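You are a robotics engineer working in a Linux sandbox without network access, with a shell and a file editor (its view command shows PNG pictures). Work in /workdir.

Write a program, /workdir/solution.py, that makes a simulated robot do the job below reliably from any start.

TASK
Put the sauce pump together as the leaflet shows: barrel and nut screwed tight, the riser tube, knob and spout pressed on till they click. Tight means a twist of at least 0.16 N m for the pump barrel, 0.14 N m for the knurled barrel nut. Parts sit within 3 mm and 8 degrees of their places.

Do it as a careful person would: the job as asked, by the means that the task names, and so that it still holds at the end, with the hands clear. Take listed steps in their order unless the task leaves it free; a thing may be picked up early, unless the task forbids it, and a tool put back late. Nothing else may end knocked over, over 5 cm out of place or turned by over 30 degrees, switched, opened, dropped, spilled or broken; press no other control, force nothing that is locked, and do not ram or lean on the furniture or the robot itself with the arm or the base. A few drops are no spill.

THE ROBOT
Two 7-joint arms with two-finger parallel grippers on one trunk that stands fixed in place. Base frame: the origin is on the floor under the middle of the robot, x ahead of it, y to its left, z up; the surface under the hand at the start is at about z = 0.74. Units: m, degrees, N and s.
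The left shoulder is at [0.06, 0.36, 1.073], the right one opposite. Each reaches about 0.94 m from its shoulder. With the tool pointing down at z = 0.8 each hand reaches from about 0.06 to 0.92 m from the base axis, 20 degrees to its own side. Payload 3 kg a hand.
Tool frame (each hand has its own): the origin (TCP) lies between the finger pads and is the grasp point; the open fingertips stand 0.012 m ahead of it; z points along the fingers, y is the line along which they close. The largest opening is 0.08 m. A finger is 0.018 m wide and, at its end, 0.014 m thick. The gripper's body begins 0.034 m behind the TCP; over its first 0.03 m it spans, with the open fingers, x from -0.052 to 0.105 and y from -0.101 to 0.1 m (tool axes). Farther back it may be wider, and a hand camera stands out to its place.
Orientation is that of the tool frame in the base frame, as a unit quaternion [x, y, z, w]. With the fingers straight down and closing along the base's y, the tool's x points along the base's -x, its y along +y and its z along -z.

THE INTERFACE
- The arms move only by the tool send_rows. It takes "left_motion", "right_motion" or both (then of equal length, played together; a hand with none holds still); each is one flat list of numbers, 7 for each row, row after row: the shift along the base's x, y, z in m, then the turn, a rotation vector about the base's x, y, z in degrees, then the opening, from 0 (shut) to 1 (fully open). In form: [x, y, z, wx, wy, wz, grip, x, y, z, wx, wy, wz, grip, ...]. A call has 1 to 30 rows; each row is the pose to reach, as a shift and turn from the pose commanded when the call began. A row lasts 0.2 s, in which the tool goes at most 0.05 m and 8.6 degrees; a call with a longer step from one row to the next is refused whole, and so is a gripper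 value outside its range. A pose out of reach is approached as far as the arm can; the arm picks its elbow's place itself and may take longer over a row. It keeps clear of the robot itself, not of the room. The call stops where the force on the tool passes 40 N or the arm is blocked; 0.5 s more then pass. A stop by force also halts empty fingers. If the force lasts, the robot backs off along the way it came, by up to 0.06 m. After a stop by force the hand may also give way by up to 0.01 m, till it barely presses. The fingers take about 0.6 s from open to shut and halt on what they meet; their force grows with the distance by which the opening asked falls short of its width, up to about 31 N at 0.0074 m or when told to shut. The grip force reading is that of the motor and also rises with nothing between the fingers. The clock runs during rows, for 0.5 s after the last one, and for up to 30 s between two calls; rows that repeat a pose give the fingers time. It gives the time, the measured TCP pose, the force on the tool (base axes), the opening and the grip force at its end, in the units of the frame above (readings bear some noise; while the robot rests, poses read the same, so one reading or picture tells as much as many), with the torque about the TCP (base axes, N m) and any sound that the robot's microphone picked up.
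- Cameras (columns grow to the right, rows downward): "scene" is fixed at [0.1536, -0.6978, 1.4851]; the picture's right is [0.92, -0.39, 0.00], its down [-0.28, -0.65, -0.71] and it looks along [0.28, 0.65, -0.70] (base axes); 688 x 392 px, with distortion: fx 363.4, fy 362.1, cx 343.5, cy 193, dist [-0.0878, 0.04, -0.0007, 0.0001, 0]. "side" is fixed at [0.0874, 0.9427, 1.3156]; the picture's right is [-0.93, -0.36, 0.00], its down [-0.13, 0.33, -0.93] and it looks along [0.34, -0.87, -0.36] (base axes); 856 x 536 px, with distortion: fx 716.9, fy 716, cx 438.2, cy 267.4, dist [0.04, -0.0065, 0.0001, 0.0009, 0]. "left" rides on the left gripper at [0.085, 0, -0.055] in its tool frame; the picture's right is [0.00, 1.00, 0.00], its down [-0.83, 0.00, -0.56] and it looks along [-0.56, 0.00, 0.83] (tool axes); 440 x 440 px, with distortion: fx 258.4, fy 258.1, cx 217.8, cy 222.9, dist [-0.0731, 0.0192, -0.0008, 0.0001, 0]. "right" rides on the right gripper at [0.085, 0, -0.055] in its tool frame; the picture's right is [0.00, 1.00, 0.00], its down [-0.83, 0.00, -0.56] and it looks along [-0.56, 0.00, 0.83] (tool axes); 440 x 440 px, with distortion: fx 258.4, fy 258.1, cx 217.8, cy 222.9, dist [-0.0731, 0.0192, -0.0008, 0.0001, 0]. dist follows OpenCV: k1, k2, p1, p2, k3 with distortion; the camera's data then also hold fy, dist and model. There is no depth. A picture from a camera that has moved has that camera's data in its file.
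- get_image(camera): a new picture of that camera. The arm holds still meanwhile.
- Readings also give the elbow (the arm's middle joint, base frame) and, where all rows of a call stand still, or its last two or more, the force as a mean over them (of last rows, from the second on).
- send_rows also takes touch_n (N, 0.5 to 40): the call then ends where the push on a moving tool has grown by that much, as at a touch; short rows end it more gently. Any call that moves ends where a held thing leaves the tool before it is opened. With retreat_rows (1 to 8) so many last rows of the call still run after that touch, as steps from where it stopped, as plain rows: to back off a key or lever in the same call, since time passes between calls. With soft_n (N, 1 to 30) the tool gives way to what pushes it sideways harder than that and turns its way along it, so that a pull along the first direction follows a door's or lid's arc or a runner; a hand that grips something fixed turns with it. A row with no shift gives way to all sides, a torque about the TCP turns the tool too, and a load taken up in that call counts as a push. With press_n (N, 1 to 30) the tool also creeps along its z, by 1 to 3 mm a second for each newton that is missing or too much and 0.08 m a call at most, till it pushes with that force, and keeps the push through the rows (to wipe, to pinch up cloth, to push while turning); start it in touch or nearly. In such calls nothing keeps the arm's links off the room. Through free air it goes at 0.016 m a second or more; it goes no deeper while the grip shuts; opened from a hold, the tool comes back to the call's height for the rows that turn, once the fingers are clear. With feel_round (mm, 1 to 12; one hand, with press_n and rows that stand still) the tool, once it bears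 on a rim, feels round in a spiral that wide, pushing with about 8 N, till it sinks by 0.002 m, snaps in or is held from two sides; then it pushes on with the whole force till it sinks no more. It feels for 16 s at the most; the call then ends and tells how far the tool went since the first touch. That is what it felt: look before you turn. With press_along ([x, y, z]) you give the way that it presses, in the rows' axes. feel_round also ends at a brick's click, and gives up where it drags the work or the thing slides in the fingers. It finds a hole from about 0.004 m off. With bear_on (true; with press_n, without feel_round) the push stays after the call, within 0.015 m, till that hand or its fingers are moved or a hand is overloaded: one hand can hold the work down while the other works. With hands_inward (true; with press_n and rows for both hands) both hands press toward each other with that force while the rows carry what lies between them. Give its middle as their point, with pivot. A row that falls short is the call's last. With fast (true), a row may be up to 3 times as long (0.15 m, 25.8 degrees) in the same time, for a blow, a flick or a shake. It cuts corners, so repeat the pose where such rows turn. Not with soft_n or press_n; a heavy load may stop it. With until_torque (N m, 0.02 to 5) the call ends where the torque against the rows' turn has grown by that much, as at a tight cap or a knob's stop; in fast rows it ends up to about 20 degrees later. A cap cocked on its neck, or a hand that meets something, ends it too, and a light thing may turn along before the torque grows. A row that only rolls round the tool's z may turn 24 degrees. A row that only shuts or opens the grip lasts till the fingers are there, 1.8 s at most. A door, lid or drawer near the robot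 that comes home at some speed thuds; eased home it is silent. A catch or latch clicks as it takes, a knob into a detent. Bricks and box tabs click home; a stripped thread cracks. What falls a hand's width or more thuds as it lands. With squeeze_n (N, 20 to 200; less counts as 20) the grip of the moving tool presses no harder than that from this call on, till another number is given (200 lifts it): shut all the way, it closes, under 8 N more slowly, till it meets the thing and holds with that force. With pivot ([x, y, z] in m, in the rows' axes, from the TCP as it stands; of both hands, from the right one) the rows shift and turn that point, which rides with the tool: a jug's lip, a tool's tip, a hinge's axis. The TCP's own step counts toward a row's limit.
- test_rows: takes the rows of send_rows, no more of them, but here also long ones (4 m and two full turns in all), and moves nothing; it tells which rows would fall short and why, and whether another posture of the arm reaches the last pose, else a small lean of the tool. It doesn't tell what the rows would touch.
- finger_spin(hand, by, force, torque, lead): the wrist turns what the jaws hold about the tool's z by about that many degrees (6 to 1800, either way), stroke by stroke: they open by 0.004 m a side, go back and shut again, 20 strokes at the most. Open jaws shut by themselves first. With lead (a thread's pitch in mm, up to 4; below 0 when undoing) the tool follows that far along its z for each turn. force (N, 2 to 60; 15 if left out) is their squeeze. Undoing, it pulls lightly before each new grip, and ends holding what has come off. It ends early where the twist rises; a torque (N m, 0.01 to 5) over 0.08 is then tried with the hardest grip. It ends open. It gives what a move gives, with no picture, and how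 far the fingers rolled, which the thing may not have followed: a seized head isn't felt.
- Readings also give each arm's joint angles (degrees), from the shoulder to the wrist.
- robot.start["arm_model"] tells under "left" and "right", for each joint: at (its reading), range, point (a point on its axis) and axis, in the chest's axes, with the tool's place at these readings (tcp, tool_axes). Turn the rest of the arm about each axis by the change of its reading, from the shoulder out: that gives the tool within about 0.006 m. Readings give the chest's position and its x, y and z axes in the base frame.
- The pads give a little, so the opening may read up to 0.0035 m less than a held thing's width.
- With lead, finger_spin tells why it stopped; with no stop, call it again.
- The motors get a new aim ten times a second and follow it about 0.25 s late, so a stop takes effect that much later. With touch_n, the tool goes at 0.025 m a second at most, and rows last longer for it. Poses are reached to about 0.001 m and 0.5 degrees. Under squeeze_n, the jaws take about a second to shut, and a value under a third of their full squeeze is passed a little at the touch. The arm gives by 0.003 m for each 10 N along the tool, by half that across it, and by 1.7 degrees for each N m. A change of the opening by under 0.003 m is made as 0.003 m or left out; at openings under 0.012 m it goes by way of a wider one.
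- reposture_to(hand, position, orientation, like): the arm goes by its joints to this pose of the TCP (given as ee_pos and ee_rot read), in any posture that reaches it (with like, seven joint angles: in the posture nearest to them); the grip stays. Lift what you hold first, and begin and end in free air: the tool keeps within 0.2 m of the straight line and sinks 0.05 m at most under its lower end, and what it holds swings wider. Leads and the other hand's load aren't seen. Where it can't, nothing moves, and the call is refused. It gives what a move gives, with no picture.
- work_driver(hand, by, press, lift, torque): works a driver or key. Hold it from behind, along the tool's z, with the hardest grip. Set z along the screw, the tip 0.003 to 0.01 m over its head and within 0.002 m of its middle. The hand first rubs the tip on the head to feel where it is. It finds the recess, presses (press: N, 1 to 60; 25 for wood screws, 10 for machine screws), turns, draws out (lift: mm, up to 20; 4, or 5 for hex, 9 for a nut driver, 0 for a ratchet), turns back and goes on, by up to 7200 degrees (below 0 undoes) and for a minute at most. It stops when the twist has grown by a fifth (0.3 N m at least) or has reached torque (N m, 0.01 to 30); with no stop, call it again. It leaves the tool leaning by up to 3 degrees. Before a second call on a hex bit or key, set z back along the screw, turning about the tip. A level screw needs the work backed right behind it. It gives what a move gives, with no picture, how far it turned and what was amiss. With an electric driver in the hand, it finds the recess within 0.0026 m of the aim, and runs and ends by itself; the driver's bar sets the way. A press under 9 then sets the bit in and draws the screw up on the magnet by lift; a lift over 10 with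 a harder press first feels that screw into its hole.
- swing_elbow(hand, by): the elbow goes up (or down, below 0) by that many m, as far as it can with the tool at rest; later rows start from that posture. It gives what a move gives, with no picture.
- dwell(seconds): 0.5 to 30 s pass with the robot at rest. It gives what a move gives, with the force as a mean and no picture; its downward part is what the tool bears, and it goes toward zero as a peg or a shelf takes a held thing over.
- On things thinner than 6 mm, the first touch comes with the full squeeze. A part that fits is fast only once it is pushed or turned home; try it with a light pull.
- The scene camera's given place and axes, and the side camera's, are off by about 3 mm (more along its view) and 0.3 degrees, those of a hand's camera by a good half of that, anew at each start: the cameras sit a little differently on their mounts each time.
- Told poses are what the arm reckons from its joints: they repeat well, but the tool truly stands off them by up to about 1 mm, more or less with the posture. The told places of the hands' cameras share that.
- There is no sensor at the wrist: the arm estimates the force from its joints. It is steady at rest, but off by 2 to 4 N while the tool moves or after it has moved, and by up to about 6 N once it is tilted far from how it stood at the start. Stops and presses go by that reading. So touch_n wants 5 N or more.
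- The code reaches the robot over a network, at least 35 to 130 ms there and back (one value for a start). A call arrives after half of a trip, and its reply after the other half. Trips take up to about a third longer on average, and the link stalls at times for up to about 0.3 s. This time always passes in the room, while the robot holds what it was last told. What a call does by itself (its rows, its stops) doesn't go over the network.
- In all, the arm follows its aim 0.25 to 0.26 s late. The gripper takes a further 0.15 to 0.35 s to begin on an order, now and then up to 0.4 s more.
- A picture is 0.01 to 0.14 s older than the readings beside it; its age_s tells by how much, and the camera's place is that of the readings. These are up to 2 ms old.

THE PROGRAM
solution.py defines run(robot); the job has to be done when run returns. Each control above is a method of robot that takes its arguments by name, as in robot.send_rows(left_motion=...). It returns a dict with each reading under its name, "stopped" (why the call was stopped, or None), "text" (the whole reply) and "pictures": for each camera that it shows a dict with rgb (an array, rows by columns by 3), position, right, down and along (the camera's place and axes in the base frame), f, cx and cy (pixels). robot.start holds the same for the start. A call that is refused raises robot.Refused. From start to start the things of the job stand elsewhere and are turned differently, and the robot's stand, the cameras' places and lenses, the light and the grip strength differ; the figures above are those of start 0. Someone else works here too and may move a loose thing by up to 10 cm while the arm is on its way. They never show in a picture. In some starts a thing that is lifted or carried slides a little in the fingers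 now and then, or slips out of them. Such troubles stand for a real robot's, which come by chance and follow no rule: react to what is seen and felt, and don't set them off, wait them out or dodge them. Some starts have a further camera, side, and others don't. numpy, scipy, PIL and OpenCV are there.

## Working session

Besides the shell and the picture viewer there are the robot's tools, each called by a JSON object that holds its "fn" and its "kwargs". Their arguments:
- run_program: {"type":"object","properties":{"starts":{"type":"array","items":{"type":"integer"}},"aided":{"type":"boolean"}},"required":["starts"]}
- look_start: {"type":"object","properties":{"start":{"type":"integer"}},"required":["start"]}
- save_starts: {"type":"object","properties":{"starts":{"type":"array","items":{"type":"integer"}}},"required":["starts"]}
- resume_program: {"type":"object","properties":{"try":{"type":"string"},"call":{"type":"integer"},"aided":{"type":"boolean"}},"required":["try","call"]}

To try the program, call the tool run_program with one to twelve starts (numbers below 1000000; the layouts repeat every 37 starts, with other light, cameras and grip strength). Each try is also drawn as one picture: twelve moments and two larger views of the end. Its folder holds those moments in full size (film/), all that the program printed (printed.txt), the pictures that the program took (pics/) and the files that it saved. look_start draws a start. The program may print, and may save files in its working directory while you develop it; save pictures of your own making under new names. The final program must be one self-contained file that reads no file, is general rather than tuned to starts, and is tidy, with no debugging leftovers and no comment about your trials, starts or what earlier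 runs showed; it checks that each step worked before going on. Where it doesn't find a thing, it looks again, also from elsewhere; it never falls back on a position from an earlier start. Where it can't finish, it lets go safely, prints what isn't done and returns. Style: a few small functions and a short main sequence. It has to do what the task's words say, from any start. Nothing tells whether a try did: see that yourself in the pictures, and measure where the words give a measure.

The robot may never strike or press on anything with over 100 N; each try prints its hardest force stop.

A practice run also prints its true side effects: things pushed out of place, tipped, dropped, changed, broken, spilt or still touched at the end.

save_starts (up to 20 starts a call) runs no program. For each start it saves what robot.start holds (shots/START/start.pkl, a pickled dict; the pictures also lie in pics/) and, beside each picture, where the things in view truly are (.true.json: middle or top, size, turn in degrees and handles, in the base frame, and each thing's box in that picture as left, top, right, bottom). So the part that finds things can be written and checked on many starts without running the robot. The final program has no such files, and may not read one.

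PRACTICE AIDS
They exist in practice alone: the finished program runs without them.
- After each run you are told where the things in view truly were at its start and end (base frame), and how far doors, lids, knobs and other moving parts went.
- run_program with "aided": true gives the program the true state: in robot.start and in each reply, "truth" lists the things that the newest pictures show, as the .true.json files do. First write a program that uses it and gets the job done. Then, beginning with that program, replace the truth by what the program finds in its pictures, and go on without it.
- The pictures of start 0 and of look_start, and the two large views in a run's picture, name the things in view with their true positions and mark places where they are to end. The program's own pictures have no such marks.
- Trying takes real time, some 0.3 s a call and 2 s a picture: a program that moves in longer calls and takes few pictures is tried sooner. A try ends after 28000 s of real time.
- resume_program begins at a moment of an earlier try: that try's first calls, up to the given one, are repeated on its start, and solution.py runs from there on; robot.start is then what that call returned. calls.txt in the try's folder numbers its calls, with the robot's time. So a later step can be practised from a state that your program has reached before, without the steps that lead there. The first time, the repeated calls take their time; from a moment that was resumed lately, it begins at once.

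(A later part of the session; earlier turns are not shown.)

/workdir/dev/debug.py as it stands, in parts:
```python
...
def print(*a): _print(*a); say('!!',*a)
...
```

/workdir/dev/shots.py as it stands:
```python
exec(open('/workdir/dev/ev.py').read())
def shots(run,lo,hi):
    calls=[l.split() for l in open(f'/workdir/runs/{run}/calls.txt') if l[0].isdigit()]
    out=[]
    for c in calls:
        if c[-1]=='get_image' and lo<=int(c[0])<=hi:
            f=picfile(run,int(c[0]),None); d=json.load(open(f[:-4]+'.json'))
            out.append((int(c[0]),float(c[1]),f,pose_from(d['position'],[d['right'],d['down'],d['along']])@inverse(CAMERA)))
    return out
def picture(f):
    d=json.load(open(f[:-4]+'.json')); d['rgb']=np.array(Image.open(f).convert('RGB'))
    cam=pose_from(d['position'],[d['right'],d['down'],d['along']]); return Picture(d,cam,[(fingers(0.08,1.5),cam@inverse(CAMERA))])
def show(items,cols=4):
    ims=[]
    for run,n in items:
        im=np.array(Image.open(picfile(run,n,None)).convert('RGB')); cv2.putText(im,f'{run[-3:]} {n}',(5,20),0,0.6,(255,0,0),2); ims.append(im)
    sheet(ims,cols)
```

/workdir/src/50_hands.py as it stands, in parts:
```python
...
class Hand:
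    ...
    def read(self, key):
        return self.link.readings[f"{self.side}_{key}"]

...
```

{"fn": "run_program", "kwargs": {"starts": [241,242,243,244,245,246,247,248,249,250,252,253]}}

```text
start 241: the program ran to its end; ended at 1393 s after 641 calls; force stops 0; side effects: none; picture: runs/055_start241/film.png
truly, at the start (base frame, m): valve block middle [0.696, -0.107, 0.764], turned -105.0 degrees; large valve ball middle [0.59, 0.115, 0.771], turned -90.0 degrees; small valve ball middle [0.59, 0.045, 0.767], turned -90.0 degrees; barrel seal middle [0.595, 0.183, 0.764], turned -90.0 degrees; pump lid middle [0.805, -0.325, 0.772], turned -90.0 degrees; return spring middle [0.53, 0.177, 0.767], turned -61.0 degrees; plunger middle [0.544, 0.248, 0.794], turned -98.0 degrees; portion collar middle [0.67, -0.335, 0.759], turned -90.0 degrees; portion collar middle [0.558, -0.341, 0.759], turned 87.0 degrees; pump barrel middle [0.805, 0.175, 0.798], turned -90.0 degrees; riser tube middle [0.805, 0.065, 0.821], turned -90.0 degrees; knurled barrel nut middle [0.695, -0.26, 0.762], turned -90.0 degrees; plunger knob middle [0.628, -0.252, 0.765], turned 60.0 degrees; sauce spout middle [0.679, -0.423, 0.76], turned -55.0 degrees; lid board middle [0.705, -0.325, 0.752], turned -90.0 degrees; barrel board middle [0.705, 0.115, 0.757], turned -90.0 degrees
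truly, at the end (base frame, m): valve block middle [0.696, -0.107, 0.764], turned -105.0 degrees; large valve ball middle [0.703, -0.083, 0.757], turned -169.0 degrees; small valve ball middle [0.685, -0.146, 0.76], turned -124.0 degrees; barrel seal middle [0.702, -0.084, 0.773], turned 165.0 degrees; pump lid middle [0.695, -0.11, 0.857], turned -106.0 degrees; return spring middle [0.703, -0.083, 0.797], turned -138.0 degrees; plunger middle [0.703, -0.084, 0.879], turned -178.0 degrees; portion collar middle [0.703, -0.083, 0.878], turned -109.0 degrees; portion collar middle [0.703, -0.083, 0.89], turned 161.0 degrees; pump barrel middle [0.703, -0.083, 0.821], turned -83.0 degrees; riser tube middle [0.685, -0.147, 0.839], turned 155.0 degrees; knurled barrel nut middle [0.703, -0.083, 0.863], turned -163.0 degrees; plunger knob middle [0.703, -0.084, 0.935], turned 55.0 degrees; sauce spout middle [0.647, -0.136, 0.914], turned -106.0 degrees
Trying again: the riser left the left hand.
Trying again: the green collar is not where it was.
Trying again: the spout can't be handed over as it is held.
The pump is assembled.

start 242: the program ran to its end; ended at 1290 s after 590 calls; force stops 0; side effects: none; picture: runs/055_start242/film.png
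truly, at the start (base frame, m): valve block middle [0.644, -0.002, 0.764], turned -81.0 degrees; large valve ball middle [0.534, 0.215, 0.771], turned -90.0 degrees; small valve ball middle [0.534, 0.145, 0.767], turned -90.0 degrees; barrel seal middle [0.539, 0.283, 0.764], turned -90.0 degrees; pump lid middle [0.755, -0.225, 0.772], turned -90.0 degrees; return spring middle [0.527, 0.374, 0.756], turned 178.0 degrees; plunger middle [0.639, 0.198, 0.807], turned -85.0 degrees; portion collar middle [0.66, -0.207, 0.759], turned -104.0 degrees; portion collar middle [0.601, -0.239, 0.759], turned 97.0 degrees; pump barrel middle [0.749, 0.274, 0.798], turned -90.0 degrees; riser tube middle [0.848, 0.149, 0.755], turned 179.0 degrees; knurled barrel nut middle [0.605, -0.148, 0.762], turned 85.0 degrees; plunger knob middle [0.509, -0.169, 0.765], turned -149.0 degrees; sauce spout middle [0.612, -0.395, 0.749], turned 117.0 degrees; lid board middle [0.655, -0.225, 0.752], turned -90.0 degrees; barrel board middle [0.649, 0.215, 0.757], turned -90.0 degrees
truly, at the end (base frame, m): valve block middle [0.641, -0.003, 0.764], turned -85.0 degrees; large valve ball middle [0.638, 0.02, 0.757], turned -129.0 degrees; small valve ball middle [0.643, -0.045, 0.76], turned -33.0 degrees; barrel seal middle [0.638, 0.021, 0.773], turned -133.0 degrees; pump lid middle [0.642, -0.009, 0.857], turned -85.0 degrees; return spring middle [0.639, 0.021, 0.797], turned 154.0 degrees; plunger middle [0.638, 0.02, 0.879], turned -123.0 degrees; portion collar middle [0.639, 0.021, 0.878], turned -89.0 degrees; portion collar middle [0.639, 0.021, 0.89], turned 78.0 degrees; pump barrel middle [0.639, 0.021, 0.821], turned -99.0 degrees; riser tube middle [0.644, -0.045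, 0.839], turned 129.0 degrees; knurled barrel nut middle [0.639, 0.021, 0.863], turned 121.0 degrees; plunger knob middle [0.638, 0.02, 0.935], turned -146.0 degrees; sauce spout middle [0.604, -0.049, 0.914], turned -84.0 degrees
The pump is assembled.

start 243: the program ran to its end; ended at 1231 s after 520 calls; force stops 1, the hardest at 40 N; side effects: none; picture: runs/055_start243/film.png
truly, at the start (base frame, m): valve block middle [0.58, -0.046, 0.764], turned -96.0 degrees; large valve ball middle [0.54, 0.165, 0.771], turned -90.0 degrees; small valve ball middle [0.54, 0.095, 0.767], turned -90.0 degrees; barrel seal middle [0.545, 0.233, 0.764], turned -90.0 degrees; pump lid middle [0.752, -0.277, 0.772], turned -90.0 degrees; return spring middle [0.518, 0.316, 0.767], turned 61.0 degrees; plunger middle [0.48, 0.191, 0.794], turned -1.0 degrees; portion collar middle [0.652, -0.28, 0.759], turned 21.0 degrees; portion collar middle [0.592, -0.273, 0.759], turned -61.0 degrees; pump barrel middle [0.755, 0.225, 0.798], turned -90.0 degrees; riser tube middle [0.755, 0.115, 0.821], turned -90.0 degrees; knurled barrel nut middle [0.642, -0.212, 0.762], turned -90.0 degrees; plunger knob middle [0.511, -0.214, 0.765], turned -89.0 degrees; sauce spout middle [0.595, -0.377, 0.759], turned -158.0 degrees; lid board middle [0.652, -0.277, 0.752], turned -90.0 degrees; barrel board middle [0.655, 0.165, 0.757], turned -90.0 degrees
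truly, at the end (base frame, m): valve block middle [0.574, -0.042, 0.764], turned -103.0 degrees; large valve ball middle [0.579, -0.019, 0.757], turned -125.0 degrees; small valve ball middle [0.564, -0.082, 0.76], turned -89.0 degrees; barrel seal middle [0.579, -0.018, 0.773], turned -69.0 degrees; pump lid middle [0.573, -0.046, 0.857], turned -103.0 degrees; return spring middle [0.579, -0.018, 0.797], turned 60.0 degrees; plunger middle [0.579, -0.018, 0.879], turned -6.0 degrees; portion collar middle [0.579, -0.018, 0.878], turned 57.0 degrees; portion collar middle [0.579, -0.018, 0.89], turned -50.0 degrees; pump barrel middle [0.579, -0.018, 0.821], turned -104.0 degrees; riser tube middle [0.565, -0.082, 0.839], turned -104.0 degrees; knurled barrel nut middle [0.579, -0.018, 0.863], turned -110.0 degrees; plunger knob middle [0.579, -0.018, 0.935], turned -111.0 degrees; sauce spout middle [0.526, -0.074, 0.914], turned -103.0 degrees
Trying again: the seal is not seen in its place.
Trying again: the spout can't be handed over as it is held.
The pump is assembled.

start 244: the program ran to its end; ended at 1126 s after 494 calls; force stops 0; side effects: none; picture: runs/055_start244/film.png
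truly, at the start (base frame, m): valve block middle [0.563, -0.055, 0.764], turned -89.0 degrees; large valve ball middle [0.44, 0.165, 0.771], turned -90.0 degrees; small valve ball middle [0.44, 0.095, 0.767], turned -90.0 degrees; barrel seal middle [0.445, 0.233, 0.764], turned -90.0 degrees; pump lid middle [0.655, -0.275, 0.772], turned -90.0 degrees; return spring middle [0.562, 0.139, 0.78], turned -106.0 degrees; plunger middle [0.414, 0.302, 0.794], turned -88.0 degrees; portion collar middle [0.52, -0.285, 0.759], turned -90.0 degrees; portion collar middle [0.449, -0.261, 0.759], turned -160.0 degrees; pump barrel middle [0.655, 0.225, 0.798], turned -90.0 degrees; riser tube middle [0.626, 0.129, 0.768], turned 175.0 degrees; knurled barrel nut middle [0.545, -0.21, 0.762], turned -90.0 degrees; plunger knob middle [0.414, -0.2, 0.765], turned 132.0 degrees; sauce spout middle [0.38, -0.336, 0.754], turned 3.0 degrees; lid board middle [0.555, -0.275, 0.752], turned -90.0 degrees; barrel board middle [0.555, 0.165, 0.757], turned -90.0 degrees
truly, at the end (base frame, m): valve block middle [0.562, -0.054, 0.764], turned -90.0 degrees; large valve ball middle [0.562, -0.029, 0.757], turned -117.0 degrees; small valve ball middle [0.563, -0.096, 0.76], turned -64.0 degrees; barrel seal middle [0.562, -0.03, 0.773], turned -63.0 degrees; pump lid middle [0.562, -0.058, 0.857], turned -90.0 degrees; return spring middle [0.562, -0.03, 0.797], turned -54.0 degrees; plunger middle [0.562, -0.03, 0.879], turned -95.0 degrees; portion collar middle [0.562, -0.03, 0.878], turned -67.0 degrees; portion collar middle [0.562, -0.03, 0.89], turned 177.0 degrees; pump barrel middle [0.562, -0.03, 0.821], turned -99.0 degrees; riser tube middle [0.562, -0.096, 0.839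], turned 88.0 degrees; knurled barrel nut middle [0.562, -0.03, 0.863], turned -110.0 degrees; plunger knob middle [0.562, -0.03, 0.935], turned 115.0 degrees; sauce spout middle [0.522, -0.095, 0.914], turned -90.0 degrees
The pump is assembled.

start 245: the program ran to its end; ended at 1116 s after 493 calls; force stops 0; side effects: none; picture: runs/055_start245/film.png
truly, at the start (base frame, m): valve block middle [0.531, -0.111, 0.764], turned -99.0 degrees; large valve ball middle [0.44, 0.115, 0.771], turned -90.0 degrees; small valve ball middle [0.44, 0.045, 0.767], turned -90.0 degrees; barrel seal middle [0.445, 0.183, 0.764], turned -90.0 degrees; pump lid middle [0.655, -0.325, 0.772], turned -90.0 degrees; return spring middle [0.454, 0.246, 0.767], turned 102.0 degrees; plunger middle [0.586, 0.079, 0.807], turned 165.0 degrees; portion collar middle [0.508, -0.346, 0.759], turned 38.0 degrees; portion collar middle [0.394, -0.311, 0.755], turned 85.0 degrees; pump barrel middle [0.655, 0.175, 0.798], turned -90.0 degrees; riser tube middle [0.655, 0.065, 0.821], turned -90.0 degrees; knurled barrel nut middle [0.556, -0.274, 0.762], turned -88.0 degrees; plunger knob middle [0.427, -0.243, 0.765], turned -98.0 degrees; sauce spout middle [0.491, -0.476, 0.749], turned 7.0 degrees; lid board middle [0.555, -0.325, 0.752], turned -90.0 degrees; sauce pump leaflet middle [0.857, -0.18, 0.873], turned -99.0 degrees
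truly, at the end (base frame, m): valve block middle [0.53, -0.11, 0.764], turned -98.0 degrees; large valve ball middle [0.534, -0.086, 0.757], turned -98.0 degrees; small valve ball middle [0.525, -0.151, 0.76], turned -79.0 degrees; barrel seal middle [0.534, -0.086, 0.773], turned -106.0 degrees; pump lid middle [0.53, -0.114, 0.857], turned -98.0 degrees; return spring middle [0.534, -0.086, 0.797], turned 125.0 degrees; plunger middle [0.534, -0.086, 0.879], turned 157.0 degrees; portion collar middle [0.534, -0.086, 0.878], turned 71.0 degrees; portion collar middle [0.534, -0.086, 0.89], turned 147.0 degrees; pump barrel middle [0.534, -0.086, 0.821], turned -85.0 degrees; riser tube middle [0.525, -0.151, 0.839], turned -110.0 degrees; knurled barrel nut middle [0.534, -0.086, 0.863], turned -105.0 degrees; plunger knob middle [0.534, -0.086, 0.935], turned -123.0 degrees; sauce spout middle [0.485, -0.145, 0.914], turned -99.0 degrees
The pump is assembled.

start 246: the program ran to its end; ended at 1486 s after 664 calls; force stops 0; side effects: none; picture: runs/055_start246/film.png
truly, at the start (base frame, m): valve block middle [0.663, -0.006, 0.764], turned -90.0 degrees; large valve ball middle [0.54, 0.215, 0.771], turned -90.0 degrees; small valve ball middle [0.54, 0.145, 0.767], turned -90.0 degrees; barrel seal middle [0.545, 0.283, 0.764], turned -90.0 degrees; pump lid middle [0.755, -0.225, 0.772], turned -90.0 degrees; return spring middle [0.61, 0.176, 0.78], turned -122.0 degrees; plunger middle [0.477, 0.201, 0.794], turned 146.0 degrees; portion collar middle [0.669, -0.227, 0.759], turned 156.0 degrees; portion collar middle [0.571, -0.241, 0.759], turned 60.0 degrees; pump barrel middle [0.755, 0.275, 0.798], turned -90.0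 degrees; riser tube middle [0.787, 0.166, 0.768], turned -91.0 degrees; knurled barrel nut middle [0.645, -0.16, 0.762], turned -90.0 degrees; plunger knob middle [0.55, -0.16, 0.765], turned -90.0 degrees; sauce spout middle [0.605, -0.372, 0.749], turned 154.0 degrees; lid board middle [0.655, -0.225, 0.752], turned -90.0 degrees; barrel board middle [0.655, 0.215, 0.757], turned -90.0 degrees
truly, at the end (base frame, m): valve block middle [0.665, -0.007, 0.764], turned -92.0 degrees; large valve ball middle [0.666, 0.017, 0.757], turned -152.0 degrees; small valve ball middle [0.664, -0.049, 0.76], turned 170.0 degrees; barrel seal middle [0.666, 0.018, 0.773], turned -65.0 degrees; pump lid middle [0.666, -0.011, 0.857], turned -91.0 degrees; return spring middle [0.666, 0.017, 0.797], turned -129.0 degrees; plunger middle [0.666, 0.017, 0.879], turned 164.0 degrees; portion collar middle [0.666, 0.017, 0.878], turned 142.0 degrees; portion collar middle [0.666, 0.017, 0.89], turned 154.0 degrees; pump barrel middle [0.666, 0.017, 0.821], turned -76.0 degrees; riser tube middle [0.664, -0.049, 0.839], turned 33.0 degrees; knurled barrel nut middle [0.666, 0.017, 0.863], turned -32.0 degrees; plunger knob middle [0.666, 0.017, 0.935], turned -16.0 degrees; sauce spout middle [0.624, -0.048, 0.914], turned -91.0 degrees
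Trying again: the riser did not go home; it stayed 18 mm above its place.
Trying again: the riser did not go home; it stayed 17 mm above its place.
Trying again: the riser did not go home; it stayed 18 mm above its place.
Trying again: the riser did not go home; it stayed 18 mm above its place.
Trying again: the yellow collar left the right hand.
The pump is assembled.

start 247: the program ran to its end; ended at 1122 s after 507 calls; force stops 0; side effects: none; picture: runs/055_start247/film.png
truly, at the start (base frame, m): valve block middle [0.444, -0.021, 0.764], turned -85.0 degrees; large valve ball middle [0.39, 0.215, 0.771], turned -90.0 degrees; small valve ball middle [0.39, 0.145, 0.767], turned -90.0 degrees; barrel seal middle [0.395, 0.283, 0.764], turned -90.0 degrees; pump lid middle [0.608, -0.238, 0.772], turned -90.0 degrees; return spring middle [0.46, 0.193, 0.78], turned -51.0 degrees; plunger middle [0.326, 0.321, 0.794], turned 27.0 degrees; portion collar middle [0.471, -0.229, 0.759], turned 9.0 degrees; portion collar middle [0.403, -0.248, 0.759], turned -90.0 degrees; pump barrel middle [0.605, 0.275, 0.798], turned -90.0 degrees; riser tube middle [0.636, 0.176, 0.768], turned -99.0 degrees; knurled barrel nut middle [0.498, -0.173, 0.762], turned -90.0 degrees; plunger knob middle [0.403, -0.173, 0.765], turned -90.0 degrees; sauce spout middle [0.354, -0.306, 0.762], turned 96.0 degrees; barrel board middle [0.505, 0.215, 0.757], turned -90.0 degrees; lid board middle [0.508, -0.238, 0.752], turned -90.0 degrees
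truly, at the end (base frame, m): valve block middle [0.445, -0.019, 0.764], turned -89.0 degrees; large valve ball middle [0.445, 0.005, 0.757], turned -132.0 degrees; small valve ball middle [0.446, -0.06, 0.76], turned -80.0 degrees; barrel seal middle [0.445, 0.005, 0.773], turned -115.0 degrees; pump lid middle [0.446, -0.023, 0.857], turned -89.0 degrees; return spring middle [0.445, 0.005, 0.797], turned -32.0 degrees; plunger middle [0.445, 0.004, 0.879], turned -18.0 degrees; portion collar middle [0.445, 0.005, 0.878], turned 35.0 degrees; portion collar middle [0.445, 0.005, 0.89], turned -65.0 degrees; pump barrel middle [0.445, 0.005, 0.821], turned -120.0 degrees; riser tube middle [0.446, -0.061, 0.839], turned 153.0 degrees; knurled barrel nut middle [0.445, 0.005, 0.863], turned -79.0 degrees; plunger knob middle [0.445, 0.004, 0.935], turned -85.0 degrees; sauce spout middle [0.406, -0.062, 0.914], turned -89.0 degrees
The pump is assembled.

start 248: the program ran to its end; ended at 1285 s after 603 calls; force stops 0; side effects: none; picture: runs/055_start248/film.png
truly, at the start (base frame, m): valve block middle [0.647, -0.002, 0.764], turned -97.0 degrees; large valve ball middle [0.59, 0.215, 0.771], turned -90.0 degrees; small valve ball middle [0.59, 0.145, 0.767], turned -90.0 degrees; barrel seal middle [0.595, 0.283, 0.764], turned -90.0 degrees; pump lid middle [0.799, -0.233, 0.772], turned -90.0 degrees; return spring middle [0.632, 0.204, 0.78], turned -97.0 degrees; plunger middle [0.743, 0.188, 0.807], turned 52.0 degrees; portion collar middle [0.68, -0.249, 0.759], turned 22.0 degrees; portion collar middle [0.511, -0.252, 0.746], turned -155.0 degrees; pump barrel middle [0.805, 0.275, 0.798], turned -90.0 degrees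; riser tube middle [0.845, 0.169, 0.768], turned -77.0 degrees; knurled barrel nut middle [0.689, -0.169, 0.762], turned -90.0 degrees; plunger knob middle [0.57, -0.171, 0.765], turned 83.0 degrees; sauce spout middle [0.707, -0.36, 0.76], turned -23.0 degrees; barrel board middle [0.705, 0.215, 0.757], turned -90.0 degrees; lid board middle [0.699, -0.234, 0.752], turned -90.0 degrees
truly, at the end (base frame, m): valve block middle [0.649, -0.002, 0.764], turned -99.0 degrees; large valve ball middle [0.653, 0.022, 0.757], turned -132.0 degrees; small valve ball middle [0.643, -0.042, 0.76], turned -67.0 degrees; barrel seal middle [0.653, 0.022, 0.773], turned -147.0 degrees; pump lid middle [0.649, -0.006, 0.857], turned -100.0 degrees; return spring middle [0.653, 0.022, 0.797], turned -115.0 degrees; plunger middle [0.654, 0.022, 0.879], turned 16.0 degrees; portion collar middle [0.654, 0.022, 0.878], turned 28.0 degrees; portion collar middle [0.654, 0.022, 0.89], turned -119.0 degrees; pump barrel middle [0.653, 0.022, 0.821], turned -66.0 degrees; riser tube middle [0.643, -0.043, 0.839], turned -144.0 degrees; knurled barrel nut middle [0.653, 0.022, 0.863], turned -71.0 degrees; plunger knob middle [0.654, 0.022, 0.935], turned 114.0 degrees; sauce spout middle [0.603, -0.036, 0.914], turned -100.0 degrees
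Trying again: the left hand missed the riser: 0 mm short, 0 mm open.
The pump is assembled.

start 249: the program ran to its end; ended at 1146 s after 516 calls; force stops 0; side effects: none; picture: runs/055_start249/film.png
truly, at the start (base frame, m): valve block middle [0.46, 0.001, 0.764], turned -96.0 degrees; large valve ball middle [0.39, 0.215, 0.771], turned -90.0 degrees; small valve ball middle [0.39, 0.145, 0.767], turned -90.0 degrees; barrel seal middle [0.395, 0.283, 0.764], turned -90.0 degrees; pump lid middle [0.616, -0.239, 0.772], turned -90.0 degrees; return spring middle [0.36, 0.342, 0.767], turned 166.0 degrees; plunger middle [0.332, 0.234, 0.794], turned -90.0 degrees; portion collar middle [0.323, -0.197, 0.746], turned -166.0 degrees; portion collar middle [0.434, -0.249, 0.759], turned 159.0 degrees; pump barrel middle [0.605, 0.275, 0.798], turned -90.0 degrees; riser tube middle [0.605, 0.165, 0.821], turned -90.0 degrees; knurled barrel nut middle [0.506, -0.174, 0.762], turned -90.0 degrees; plunger knob middle [0.411, -0.174, 0.765], turned -90.0 degrees; sauce spout middle [0.426, -0.401, 0.749], turned -156.0 degrees; barrel board middle [0.505, 0.215, 0.757], turned -90.0 degrees; lid board middle [0.516, -0.239, 0.752], turned -90.0 degrees
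truly, at the end (base frame, m): valve block middle [0.46, 0.004, 0.764], turned -98.0 degrees; large valve ball middle [0.463, 0.028, 0.757], turned 165.0 degrees; small valve ball middle [0.454, -0.038, 0.76], turned -103.0 degrees; barrel seal middle [0.463, 0.027, 0.773], turned -72.0 degrees; pump lid middle [0.46, -0.001, 0.857], turned -98.0 degrees; return spring middle [0.462, 0.027, 0.797], turned -152.0 degrees; plunger middle [0.463, 0.027, 0.879], turned -98.0 degrees; portion collar middle [0.463, 0.027, 0.878], turned -101.0 degrees; portion collar middle [0.464, 0.027, 0.89], turned 171.0 degrees; pump barrel middle [0.463, 0.027, 0.821], turned -116.0 degrees; riser tube middle [0.454, -0.038, 0.839], turned -105.0 degrees; knurled barrel nut middle [0.463, 0.027, 0.863], turned -93.0 degrees; plunger knob middle [0.463, 0.027, 0.935], turned -76.0 degrees; sauce spout middle [0.414, -0.032, 0.914], turned -98.0 degrees
Trying again: the spring left the left hand.
The pump is assembled.

start 250: the program ran to its end; ended at 1169 s after 526 calls; force stops 0; side effects: none; picture: runs/055_start250/film.png
truly, at the start (base frame, m): valve block middle [0.56, 0.05, 0.764], turned -103.0 degrees; large valve ball middle [0.44, 0.265, 0.771], turned -90.0 degrees; small valve ball middle [0.44, 0.195, 0.767], turned -90.0 degrees; barrel seal middle [0.445, 0.333, 0.764], turned -90.0 degrees; pump lid middle [0.655, -0.175, 0.772], turned -90.0 degrees; return spring middle [0.582, 0.219, 0.78], turned 166.0 degrees; plunger middle [0.421, 0.464, 0.751], turned 171.0 degrees; portion collar middle [0.548, -0.201, 0.759], turned 41.0 degrees; portion collar middle [0.492, -0.186, 0.759], turned 69.0 degrees; pump barrel middle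 [0.655, 0.325, 0.798], turned -90.0 degrees; riser tube middle [0.655, 0.215, 0.821], turned -90.0 degrees; knurled barrel nut middle [0.518, -0.12, 0.762], turned 89.0 degrees; plunger knob middle [0.45, -0.11, 0.765], turned -90.0 degrees; sauce spout middle [0.594, -0.326, 0.749], turned -49.0 degrees; lid board middle [0.555, -0.175, 0.752], turned -90.0 degrees; barrel board middle [0.555, 0.265, 0.757], turned -90.0 degrees
truly, at the end (base frame, m): valve block middle [0.56, 0.051, 0.764], turned -103.0 degrees; large valve ball middle [0.566, 0.074, 0.757], turned -103.0 degrees; small valve ball middle [0.551, 0.01, 0.76], turned -117.0 degrees; barrel seal middle [0.565, 0.075, 0.773], turned -114.0 degrees; pump lid middle [0.56, 0.047, 0.857], turned -103.0 degrees; return spring middle [0.566, 0.075, 0.797], turned -180.0 degrees; plunger middle [0.566, 0.075, 0.879], turned -12.0 degrees; portion collar middle [0.566, 0.075, 0.878], turned 22.0 degrees; portion collar middle [0.566, 0.075, 0.89], turned 82.0 degrees; pump barrel middle [0.566, 0.075, 0.821], turned -99.0 degrees; riser tube middle [0.551, 0.011, 0.839], turned -123.0 degrees; knurled barrel nut middle [0.566, 0.075, 0.863], turned 150.0 degrees; plunger knob middle [0.566, 0.075, 0.935], turned -62.0 degrees; sauce spout middle [0.512, 0.019, 0.914], turned -103.0 degrees
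The pump is assembled.

start 252: the program ran to its end; ended at 1083 s after 487 calls; force stops 0; side effects: none; picture: runs/055_start252/film.png
truly, at the start (base frame, m): valve block middle [0.482, -0.012, 0.764], turned -104.0 degrees; large valve ball middle [0.44, 0.215, 0.771], turned -90.0 degrees; small valve ball middle [0.44, 0.145, 0.767], turned -90.0 degrees; barrel seal middle [0.445, 0.283, 0.764], turned -90.0 degrees; pump lid middle [0.647, -0.246, 0.772], turned -93.0 degrees; return spring middle [0.381, 0.254, 0.767], turned -110.0 degrees; plunger middle [0.492, 0.17, 0.807], turned -10.0 degrees; portion collar middle [0.386, -0.22, 0.755], turned -51.0 degrees; portion collar middle [0.459, -0.222, 0.759], turned 162.0 degrees; pump barrel middle [0.655, 0.275, 0.798], turned -90.0 degrees; riser tube middle [0.655, 0.165, 0.821], turned -90.0 degrees; knurled barrel nut middle [0.541, -0.175, 0.762], turned -93.0 degrees; plunger knob middle [0.446, -0.17, 0.765], turned -93.0 degrees; sauce spout middle [0.419, -0.365, 0.756], turned -94.0 degrees; barrel board middle [0.555, 0.215, 0.757], turned -90.0 degrees; lid board middle [0.547, -0.24, 0.752], turned -93.0 degrees
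truly, at the end (base frame, m): valve block middle [0.48, -0.014, 0.764], turned -108.0 degrees; large valve ball middle [0.486, 0.009, 0.757], turned -178.0 degrees; small valve ball middle [0.466, -0.054, 0.76], turned -176.0 degrees; barrel seal middle [0.487, 0.008, 0.773], turned -169.0 degrees; pump lid middle [0.478, -0.019, 0.857], turned -108.0 degrees; return spring middle [0.487, 0.008, 0.797], turned -147.0 degrees; plunger middle [0.487, 0.008, 0.879], turned -17.0 degrees; portion collar middle [0.487, 0.008, 0.878], turned 56.0 degrees; portion collar middle [0.487, 0.008, 0.89], turned 155.0 degrees; pump barrel middle [0.487, 0.009, 0.821], turned -120.0 degrees; riser tube middle [0.467, -0.054, 0.839], turned -103.0 degrees; knurled barrel nut middle [0.487, 0.009, 0.863], turned -79.0 degrees; plunger knob middle [0.487, 0.008, 0.935], turned -78.0 degrees; sauce spout middle [0.428, -0.043, 0.914], turned -107.0 degrees
The pump is assembled.

start 253: the program ran to its end; ended at 2800 s after 1223 calls; force stops 0; side effects: sp green on the floor; picture: runs/055_start253/film.png
truly, at the start (base frame, m): valve block middle [0.502, -0.159, 0.764], turned -95.0 degrees; large valve ball middle [0.44, 0.065, 0.771], turned -90.0 degrees; small valve ball middle [0.44, -0.005, 0.767], turned -90.0 degrees; barrel seal middle [0.445, 0.133, 0.764], turned -90.0 degrees; pump lid middle [0.659, -0.382, 0.772], turned -91.0 degrees; return spring middle [0.445, 0.191, 0.767], turned 134.0 degrees; plunger middle [0.54, 0.115, 0.807], turned -90.0 degrees; portion collar middle [0.51, -0.372, 0.759], turned -127.0 degrees; portion collar middle [0.454, -0.389, 0.759], turned -91.0 degrees; pump barrel middle [0.655, 0.125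, 0.798], turned -90.0 degrees; riser tube middle [0.717, 0.032, 0.766], turned 82.0 degrees; knurled barrel nut middle [0.544, -0.302, 0.762], turned -104.0 degrees; plunger knob middle [0.41, -0.313, 0.765], turned 81.0 degrees; sauce spout middle [0.435, -0.498, 0.756], turned -55.0 degrees; lid board middle [0.559, -0.381, 0.752], turned -91.0 degrees; barrel board middle [0.555, 0.065, 0.757], turned -90.0 degrees
truly, at the end (base frame, m): valve block middle [0.502, -0.159, 0.764], turned -95.0 degrees; large valve ball middle [0.504, -0.135, 0.757], turned -92.0 degrees; small valve ball middle [0.498, -0.201, 0.76], turned -93.0 degrees; barrel seal middle [0.505, -0.135, 0.773], turned -139.0 degrees; pump lid middle [0.502, -0.163, 0.857], turned -96.0 degrees; return spring middle [0.504, -0.135, 0.797], turned 158.0 degrees; plunger middle [0.505, -0.136, 0.879], turned -138.0 degrees; portion collar middle [0.504, -0.135, 0.878], turned -100.0 degrees; portion collar middle [0.587, -0.794, 0.015], turned 9.0 degrees; pump barrel middle [0.504, -0.135, 0.821], turned -75.0 degrees; riser tube middle [0.498, -0.201, 0.839], turned -158.0 degrees; knurled barrel nut middle [0.504, -0.135, 0.863], turned 170.0 degrees; plunger knob middle [0.41, -0.313, 0.765], turned 81.0 degrees; sauce spout middle [0.435, -0.498, 0.756], turned -55.0 degrees
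Trying again: the barrel left the left hand.
Trying again: the barrel left the left hand.
Trying again: the right hand did not get through: stopped in row 3 (left hand): the held thing left the tool; the commanded pose is now the measured one.
Trying again: the riser left the left hand.
Trying again: the green collar left the right hand.
Trying again: the green collar is not to be found.
Trying again: the green collar is not to be found.
Trying again: the green collar is not to be found.
Trying again: the green collar is not to be found.
Trying again: the green collar is not to be found.
Trying again: the green collar is not to be found.
Trying again: the green collar is not to be found.
Stopped: the green collar is not in its place after 8 tries. Not done: green collar, knob, spout
```

```bash
cd /workdir; cat > /tmp/s.py <<'E'
exec(open('/workdir/dev/shots.py').read())
run='055_start253'
calls=[l.split() for l in open(f'/workdir/runs/{run}/calls.txt') if l[0].isdigit()]
print([(c[0],c[1]) for c in calls if c[-1]=='dwell'])
d=[int(c[0]) for c in calls if c[-1]=='dwell'][-1]
for c in calls[d-16:d+12]: print(*c)
S=shots(run,d-25,d+20)
for s in S: print(s[0],s[1],s[3][:3,3].round(4))
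show([(run,s[0]) for s in S if d-22<s[0]][:8])
E
python3 /tmp/s.py
```

```text
[('102', '228.7'), ('127', '284.4'), ('251', '569.9'), ('525', '1201.5')]
510 1164.5 s send_rows
511 1164.6 s get_image
512 1169.8 s send_rows
513 1169.8 s get_image
514 1175.5 s send_rows
515 1175.6 s get_image
516 1188.7 s send_rows
517 1188.7 s get_image
518 1189.8 s send_rows
519 1190.8 s send_rows
520 1193.5 s send_rows
521 1194.7 s send_rows
522 1196.5 s send_rows
523 1196.5 s get_image
524 1200.0 s send_rows
525 1201.5 s dwell
526 1204.6 s send_rows
527 1206.8 s reposture_to
528 1206.9 s get_image
529 1210.6 s send_rows
530 1210.6 s get_image
531 1217.0 s send_rows
532 1217.1 s get_image
533 1223.0 s send_rows
534 1223.0 s get_image
535 1226.2 s send_rows
536 1231.2 s reposture_to
537 1232.1 s send_rows
502 1145.9 [ 0.5117 -0.3721  0.8219]
504 1150.3 [ 0.5064 -0.1354  0.9642]
511 1164.6 [ 0.5069 -0.1353  0.944 ]
513 1169.8 [ 0.4555 -0.3895  0.8285]
515 1175.6 [ 0.4551 -0.3894  0.8289]
517 1188.7 [ 0.4559 -0.3897  0.8116]
523 1196.5 [ 0.4558 -0.3901  0.8217]
528 1206.9 [ 0.5216 -0.1613  0.9828]
530 1210.6 [ 0.4936 -0.1504  0.9828]
532 1217.1 [ 0.507  -0.135   0.9567]
534 1223.0 [ 0.5067 -0.1351  0.9561]
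538 1232.2 [ 0.5062 -0.1349  0.9564]
541 1242.3 [ 0.4416 -0.1722  0.9895]
543 1245.7 [ 0.4836 -0.0985  0.9897]
545 1248.8 [ 0.5575 -0.1402  0.9895]
```

View /workdir/v.png

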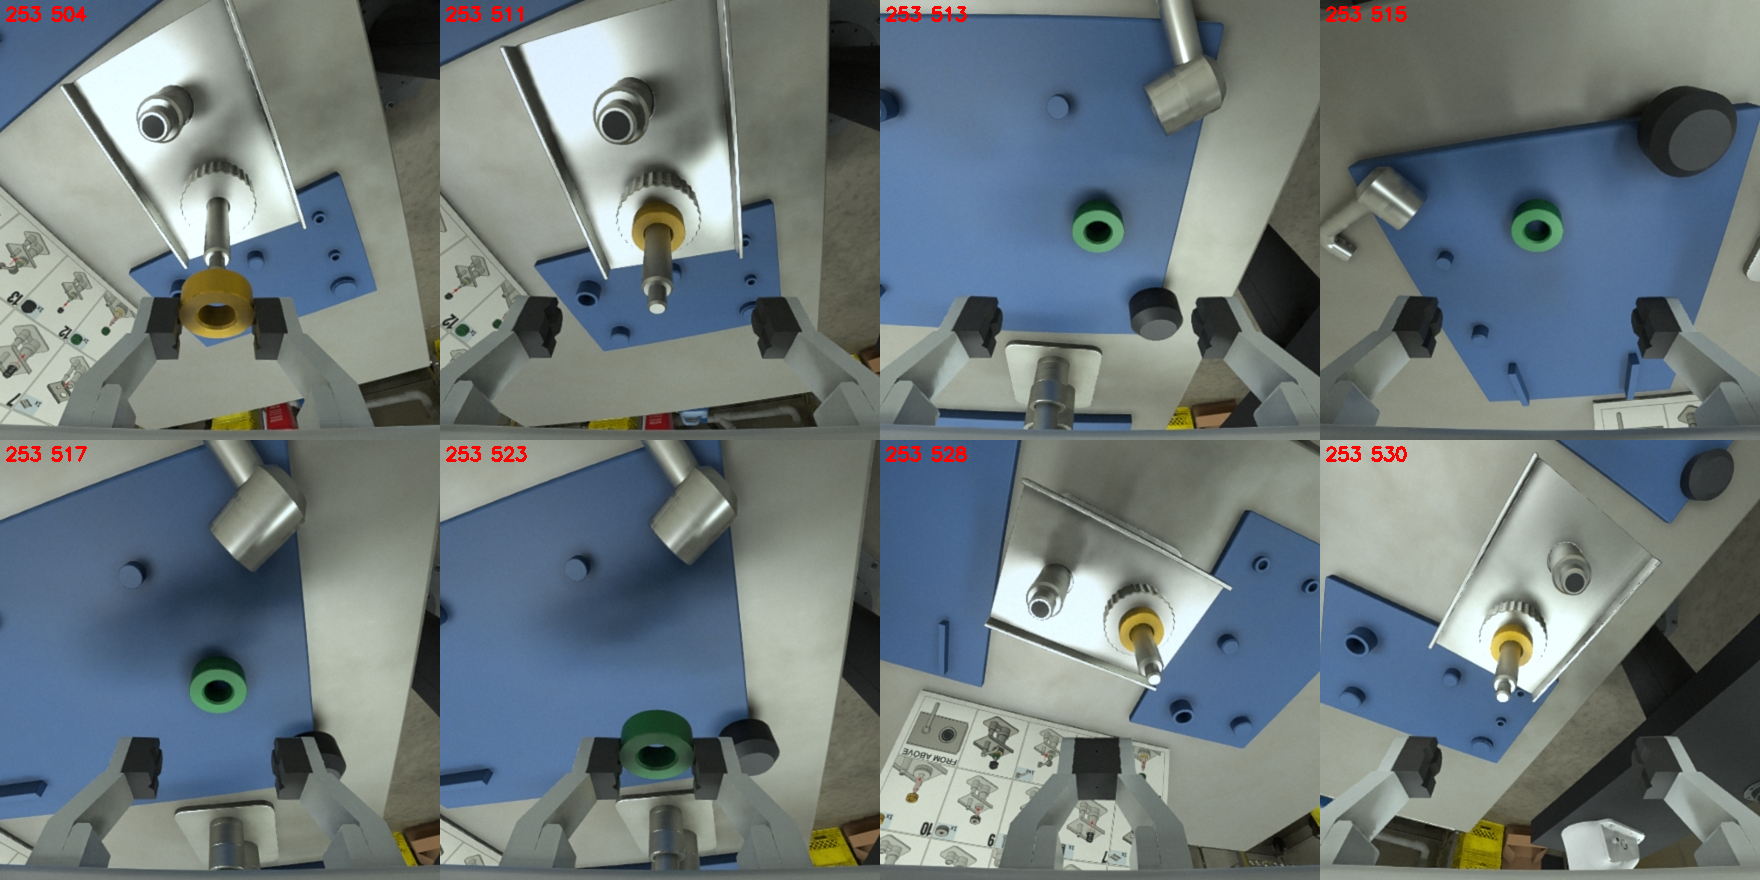

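```bash
cd /workdir; cat > /tmp/s.py <<'E'
exec(open('/workdir/dev/shots.py').read())
run='055_start246'
calls=[l.split() for l in open(f'/workdir/runs/{run}/calls.txt') if l[0].isdigit()]
S=shots(run,170,400)
prev=0
for s in S:
    if prev and s[0]-prev>0: pass
    print(s[0],s[1],s[2][-12:],s[3][:3,3].round(4),s[3][:3,2].round(2))
E
python3 /tmp/s.py | head -70
```

```text
175 408.8 208_left.png [0.6665 0.0159 0.9219] [ 0.  0. -1.]
177 412.6 210_left.png [0.787  0.1636 0.8484] [-0.  0. -1.]
179 417.8 212_left.png [0.7867 0.1638 0.8333] [-0.  0. -1.]
181 431.2 215_left.png [0.7732 0.1698 0.8281] [ 0.26  0.06 -0.97]
187 439.3 221_left.png [0.7829 0.1721 0.8389] [ 0.26  0.06 -0.96]
191 449.2 225_left.png [ 0.5801 -0.001   0.9948] [-0.   -0.71 -0.71]
194 453.7 28_right.png [ 0.5718 -0.0717  1.03  ] [-0.    0.71 -0.71]
202 467.8 37_right.png [ 0.5728 -0.0428  1.0016] [ 0.04  0.72 -0.7 ]
204 472.2 39_right.png [ 0.6598 -0.0522  0.9116] [ 0. -0. -1.]
216 508.5 253_left.png [ 0.6828 -0.0259  0.9118] [-0.01 -0.   -1.  ]
218 513.1 255_left.png [ 0.6532 -0.0334  0.9124] [ 0. -0. -1.]
221 523.9 58_right.png [ 0.6603 -0.0512  0.9125] [ 0.   -0.01 -1.  ]
232 558.8 270_left.png [ 0.6833 -0.0259  0.9122] [-0. -0. -1.]
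234 563.5 272_left.png [ 0.6532 -0.0332  0.9121] [-0.  0. -1.]
238 573.9 76_right.png [ 0.6596 -0.0502  0.912 ] [ 0.02  0.01 -1.  ]
251 611.6 291_left.png [ 0.6835 -0.026   0.9126] [-0. -0. -1.]
253 616.2 293_left.png [ 0.6539 -0.0327  0.9129] [-0. -0. -1.]
256 626.6 96_right.png [ 0.6596 -0.0484  0.9114] [-0.03  0.04 -1.  ]
268 662.6 309_left.png [ 0.6829 -0.026   0.913 ] [ 0. -0. -1.]
270 667.2 311_left.png [ 0.6535 -0.0323  0.9134] [-0.01 -0.   -1.  ]
273 677.5 14_right.png [ 0.6605 -0.0516  0.9099] [ 0.06 -0.01 -1.  ]
292 710.3 34_right.png [ 0.6618 -0.0499  0.9668] [ 0. -0. -1.]
294 714.3 36_right.png [ 0.7517 -0.2257  0.8401] [-0.   -0.01 -1.  ]
296 719.7 38_right.png [ 0.7515 -0.2264  0.8398] [-0.01  0.   -1.  ]
298 727.5 41_right.png [ 0.6808 -0.0079  0.9559] [-0. -0. -1.]
300 731.4 43_right.png [ 0.6518 -0.      0.9562] [-0.01 -0.   -1.  ]
302 736.8 45_right.png [ 0.7524 -0.2262  0.8202] [-0.  0. -1.]
308 749.4 51_right.png [ 0.7529 -0.2255  0.8297] [ 0. -0. -1.]
310 753.0 53_right.png [ 0.6628 -0.0126  0.9341] [ 0. -0. -1.]
318 767.9 62_right.png [0.6635 0.0169 0.9233] [ 0. -0. -1.]
322 777.6 366_left.png [0.6093 0.1732 0.849 ] [-0. -0. -1.]
324 783.0 368_left.png [0.6088 0.1736 0.8483] [-0. -0. -1.]
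326 793.5 370_left.png [0.609  0.1741 0.841 ] [-0. -0. -1.]
332 802.3 376_left.png [0.6092 0.1735 0.8512] [-0.01  0.   -1.  ]
334 806.3 378_left.png [0.6667 0.0164 0.9253] [ 0.   -0.01 -1.  ]
341 819.8 386_left.png [ 0.685  -0.0521  0.9431] [-0. -0. -1.]
343 824.7 388_left.png [0.4755 0.1994 0.8607] [ 0.  0. -1.]
345 829.7 390_left.png [0.4753 0.1989 0.8607] [-0.    0.01 -1.  ]
347 838.3 392_left.png [0.4758 0.1984 0.8666] [ 0.  0. -1.]
353 846.4 398_left.png [0.4759 0.1999 0.8776] [-0.01 -0.01 -1.  ]
355 850.5 400_left.png [0.6655 0.0155 0.9625] [ 0.   -0.01 -1.  ]
365 867.5 411_left.png [0.6659 0.0145 0.9909] [-0. -0. -1.]
368 876.5 14_right.png [ 0.6414 -0.1608  0.8453] [-0. -0. -1.]
370 881.9 16_right.png [ 0.6416 -0.1607  0.8895] [-0. -0. -1.]
372 894.5 18_right.png [ 0.6422 -0.1604  0.8117] [-0. -0. -1.]
377 902.4 24_right.png [ 0.6419 -0.1603  0.8216] [-0. -0. -1.]
379 907.2 26_right.png [0.6635 0.0149 0.9639] [-0.    0.01 -1.  ]
387 935.4 34_right.png [0.6589 0.017  0.8771] [ 0.69 -0.03 -0.72]
393 947.0 41_right.png [0.6584 0.0167 0.8759] [ 0.69 -0.03 -0.72]
399 958.4 47_right.png [0.6587 0.0167 0.876 ] [ 0.69 -0.03 -0.72]
```

```bash
cd /workdir; cat > /tmp/s.py <<'E'
exec(open('/workdir/dev/shots.py').read())
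run='055_start246'
show([(run,n) for n in (191,194,202,204,216,221,238,273)])
E
python3 /tmp/s.py; sed -n 200,295p runs/055_start246/calls.txt | awk '{printf "%s %s %s | ", $1,$2,$4}'
```

```text
200 463.0 send_rows | 201 467.8 send_rows | 202 467.8 get_image | 203 472.1 send_rows | 204 472.2 get_image | 205 474.4 send_rows | 206 475.4 send_rows | 207 477.5 send_rows | 208 478.7 send_rows | 209 496.1 send_rows | 210 497.4 send_rows | 211 499.1 send_rows | 212 500.7 send_rows | 213 503.6 reposture_to | 214 506.8 reposture_to | 215 508.3 send_rows | 216 508.5 get_image | 217 513.0 send_rows | 218 513.1 get_image | 219 519.6 send_rows | 220 523.8 send_rows | 221 523.9 get_image | 222 526.1 send_rows | 223 527.1 send_rows | 224 529.0 send_rows | 225 530.2 send_rows | 226 547.4 send_rows | 227 548.6 send_rows | 228 550.6 send_rows | 229 554.5 send_rows | 230 557.7 reposture_to | 231 558.7 send_rows | 232 558.8 get_image | 233 563.4 send_rows | 234 563.5 get_image | 235 569.1 send_rows | 236 572.4 reposture_to | 237 573.8 send_rows | 238 573.9 get_image | 239 576.1 send_rows | 240 577.2 send_rows | 241 579.3 send_rows | 242 580.5 send_rows | 243 597.7 send_rows | 244 599.0 send_rows | 245 600.1 send_rows | 246 601.4 send_rows | 247 603.2 send_rows | 248 607.2 send_rows | 249 610.5 reposture_to | 250 611.5 send_rows | 251 611.6 get_image | 252 616.1 send_rows | 253 616.2 get_image | 254 622.5 send_rows | 255 626.5 send_rows | 256 626.6 get_image | 257 628.6 send_rows | 258 629.6 send_rows | 259 631.7 send_rows | 260 633.0 send_rows | 261 650.2 send_rows | 262 651.4 send_rows | 263 652.6 send_rows | 264 654.4 send_rows | 265 658.3 send_rows | 266 661.5 reposture_to | 267 662.5 send_rows | 268 662.6 get_image | 269 667.1 send_rows | 270 667.2 get_image | 271 673.4 send_rows | 272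 677.4 send_rows | 273 677.5 get_image | 274 679.8 send_rows | 275 680.8 send_rows | 276 683.2 send_rows | 277 684.4 send_rows | 278 694.0 send_rows | 279 695.0 send_rows | 280 696.0 send_rows | 281 697.0 send_rows | 282 698.0 send_rows | 283 699.0 send_rows | 284 700.0 send_rows | 285 701.0 send_rows | 286 702.0 send_rows | 287 703.0 send_rows | 288 704.6 send_rows | 289 705.9 send_rows | 290 707.5 send_rows | 291 710.2 reposture_to | 292 710.3 get_image | 293 714.1 send_rows | 294 714.3 get_image | 295 719.6 send_rows | 
```

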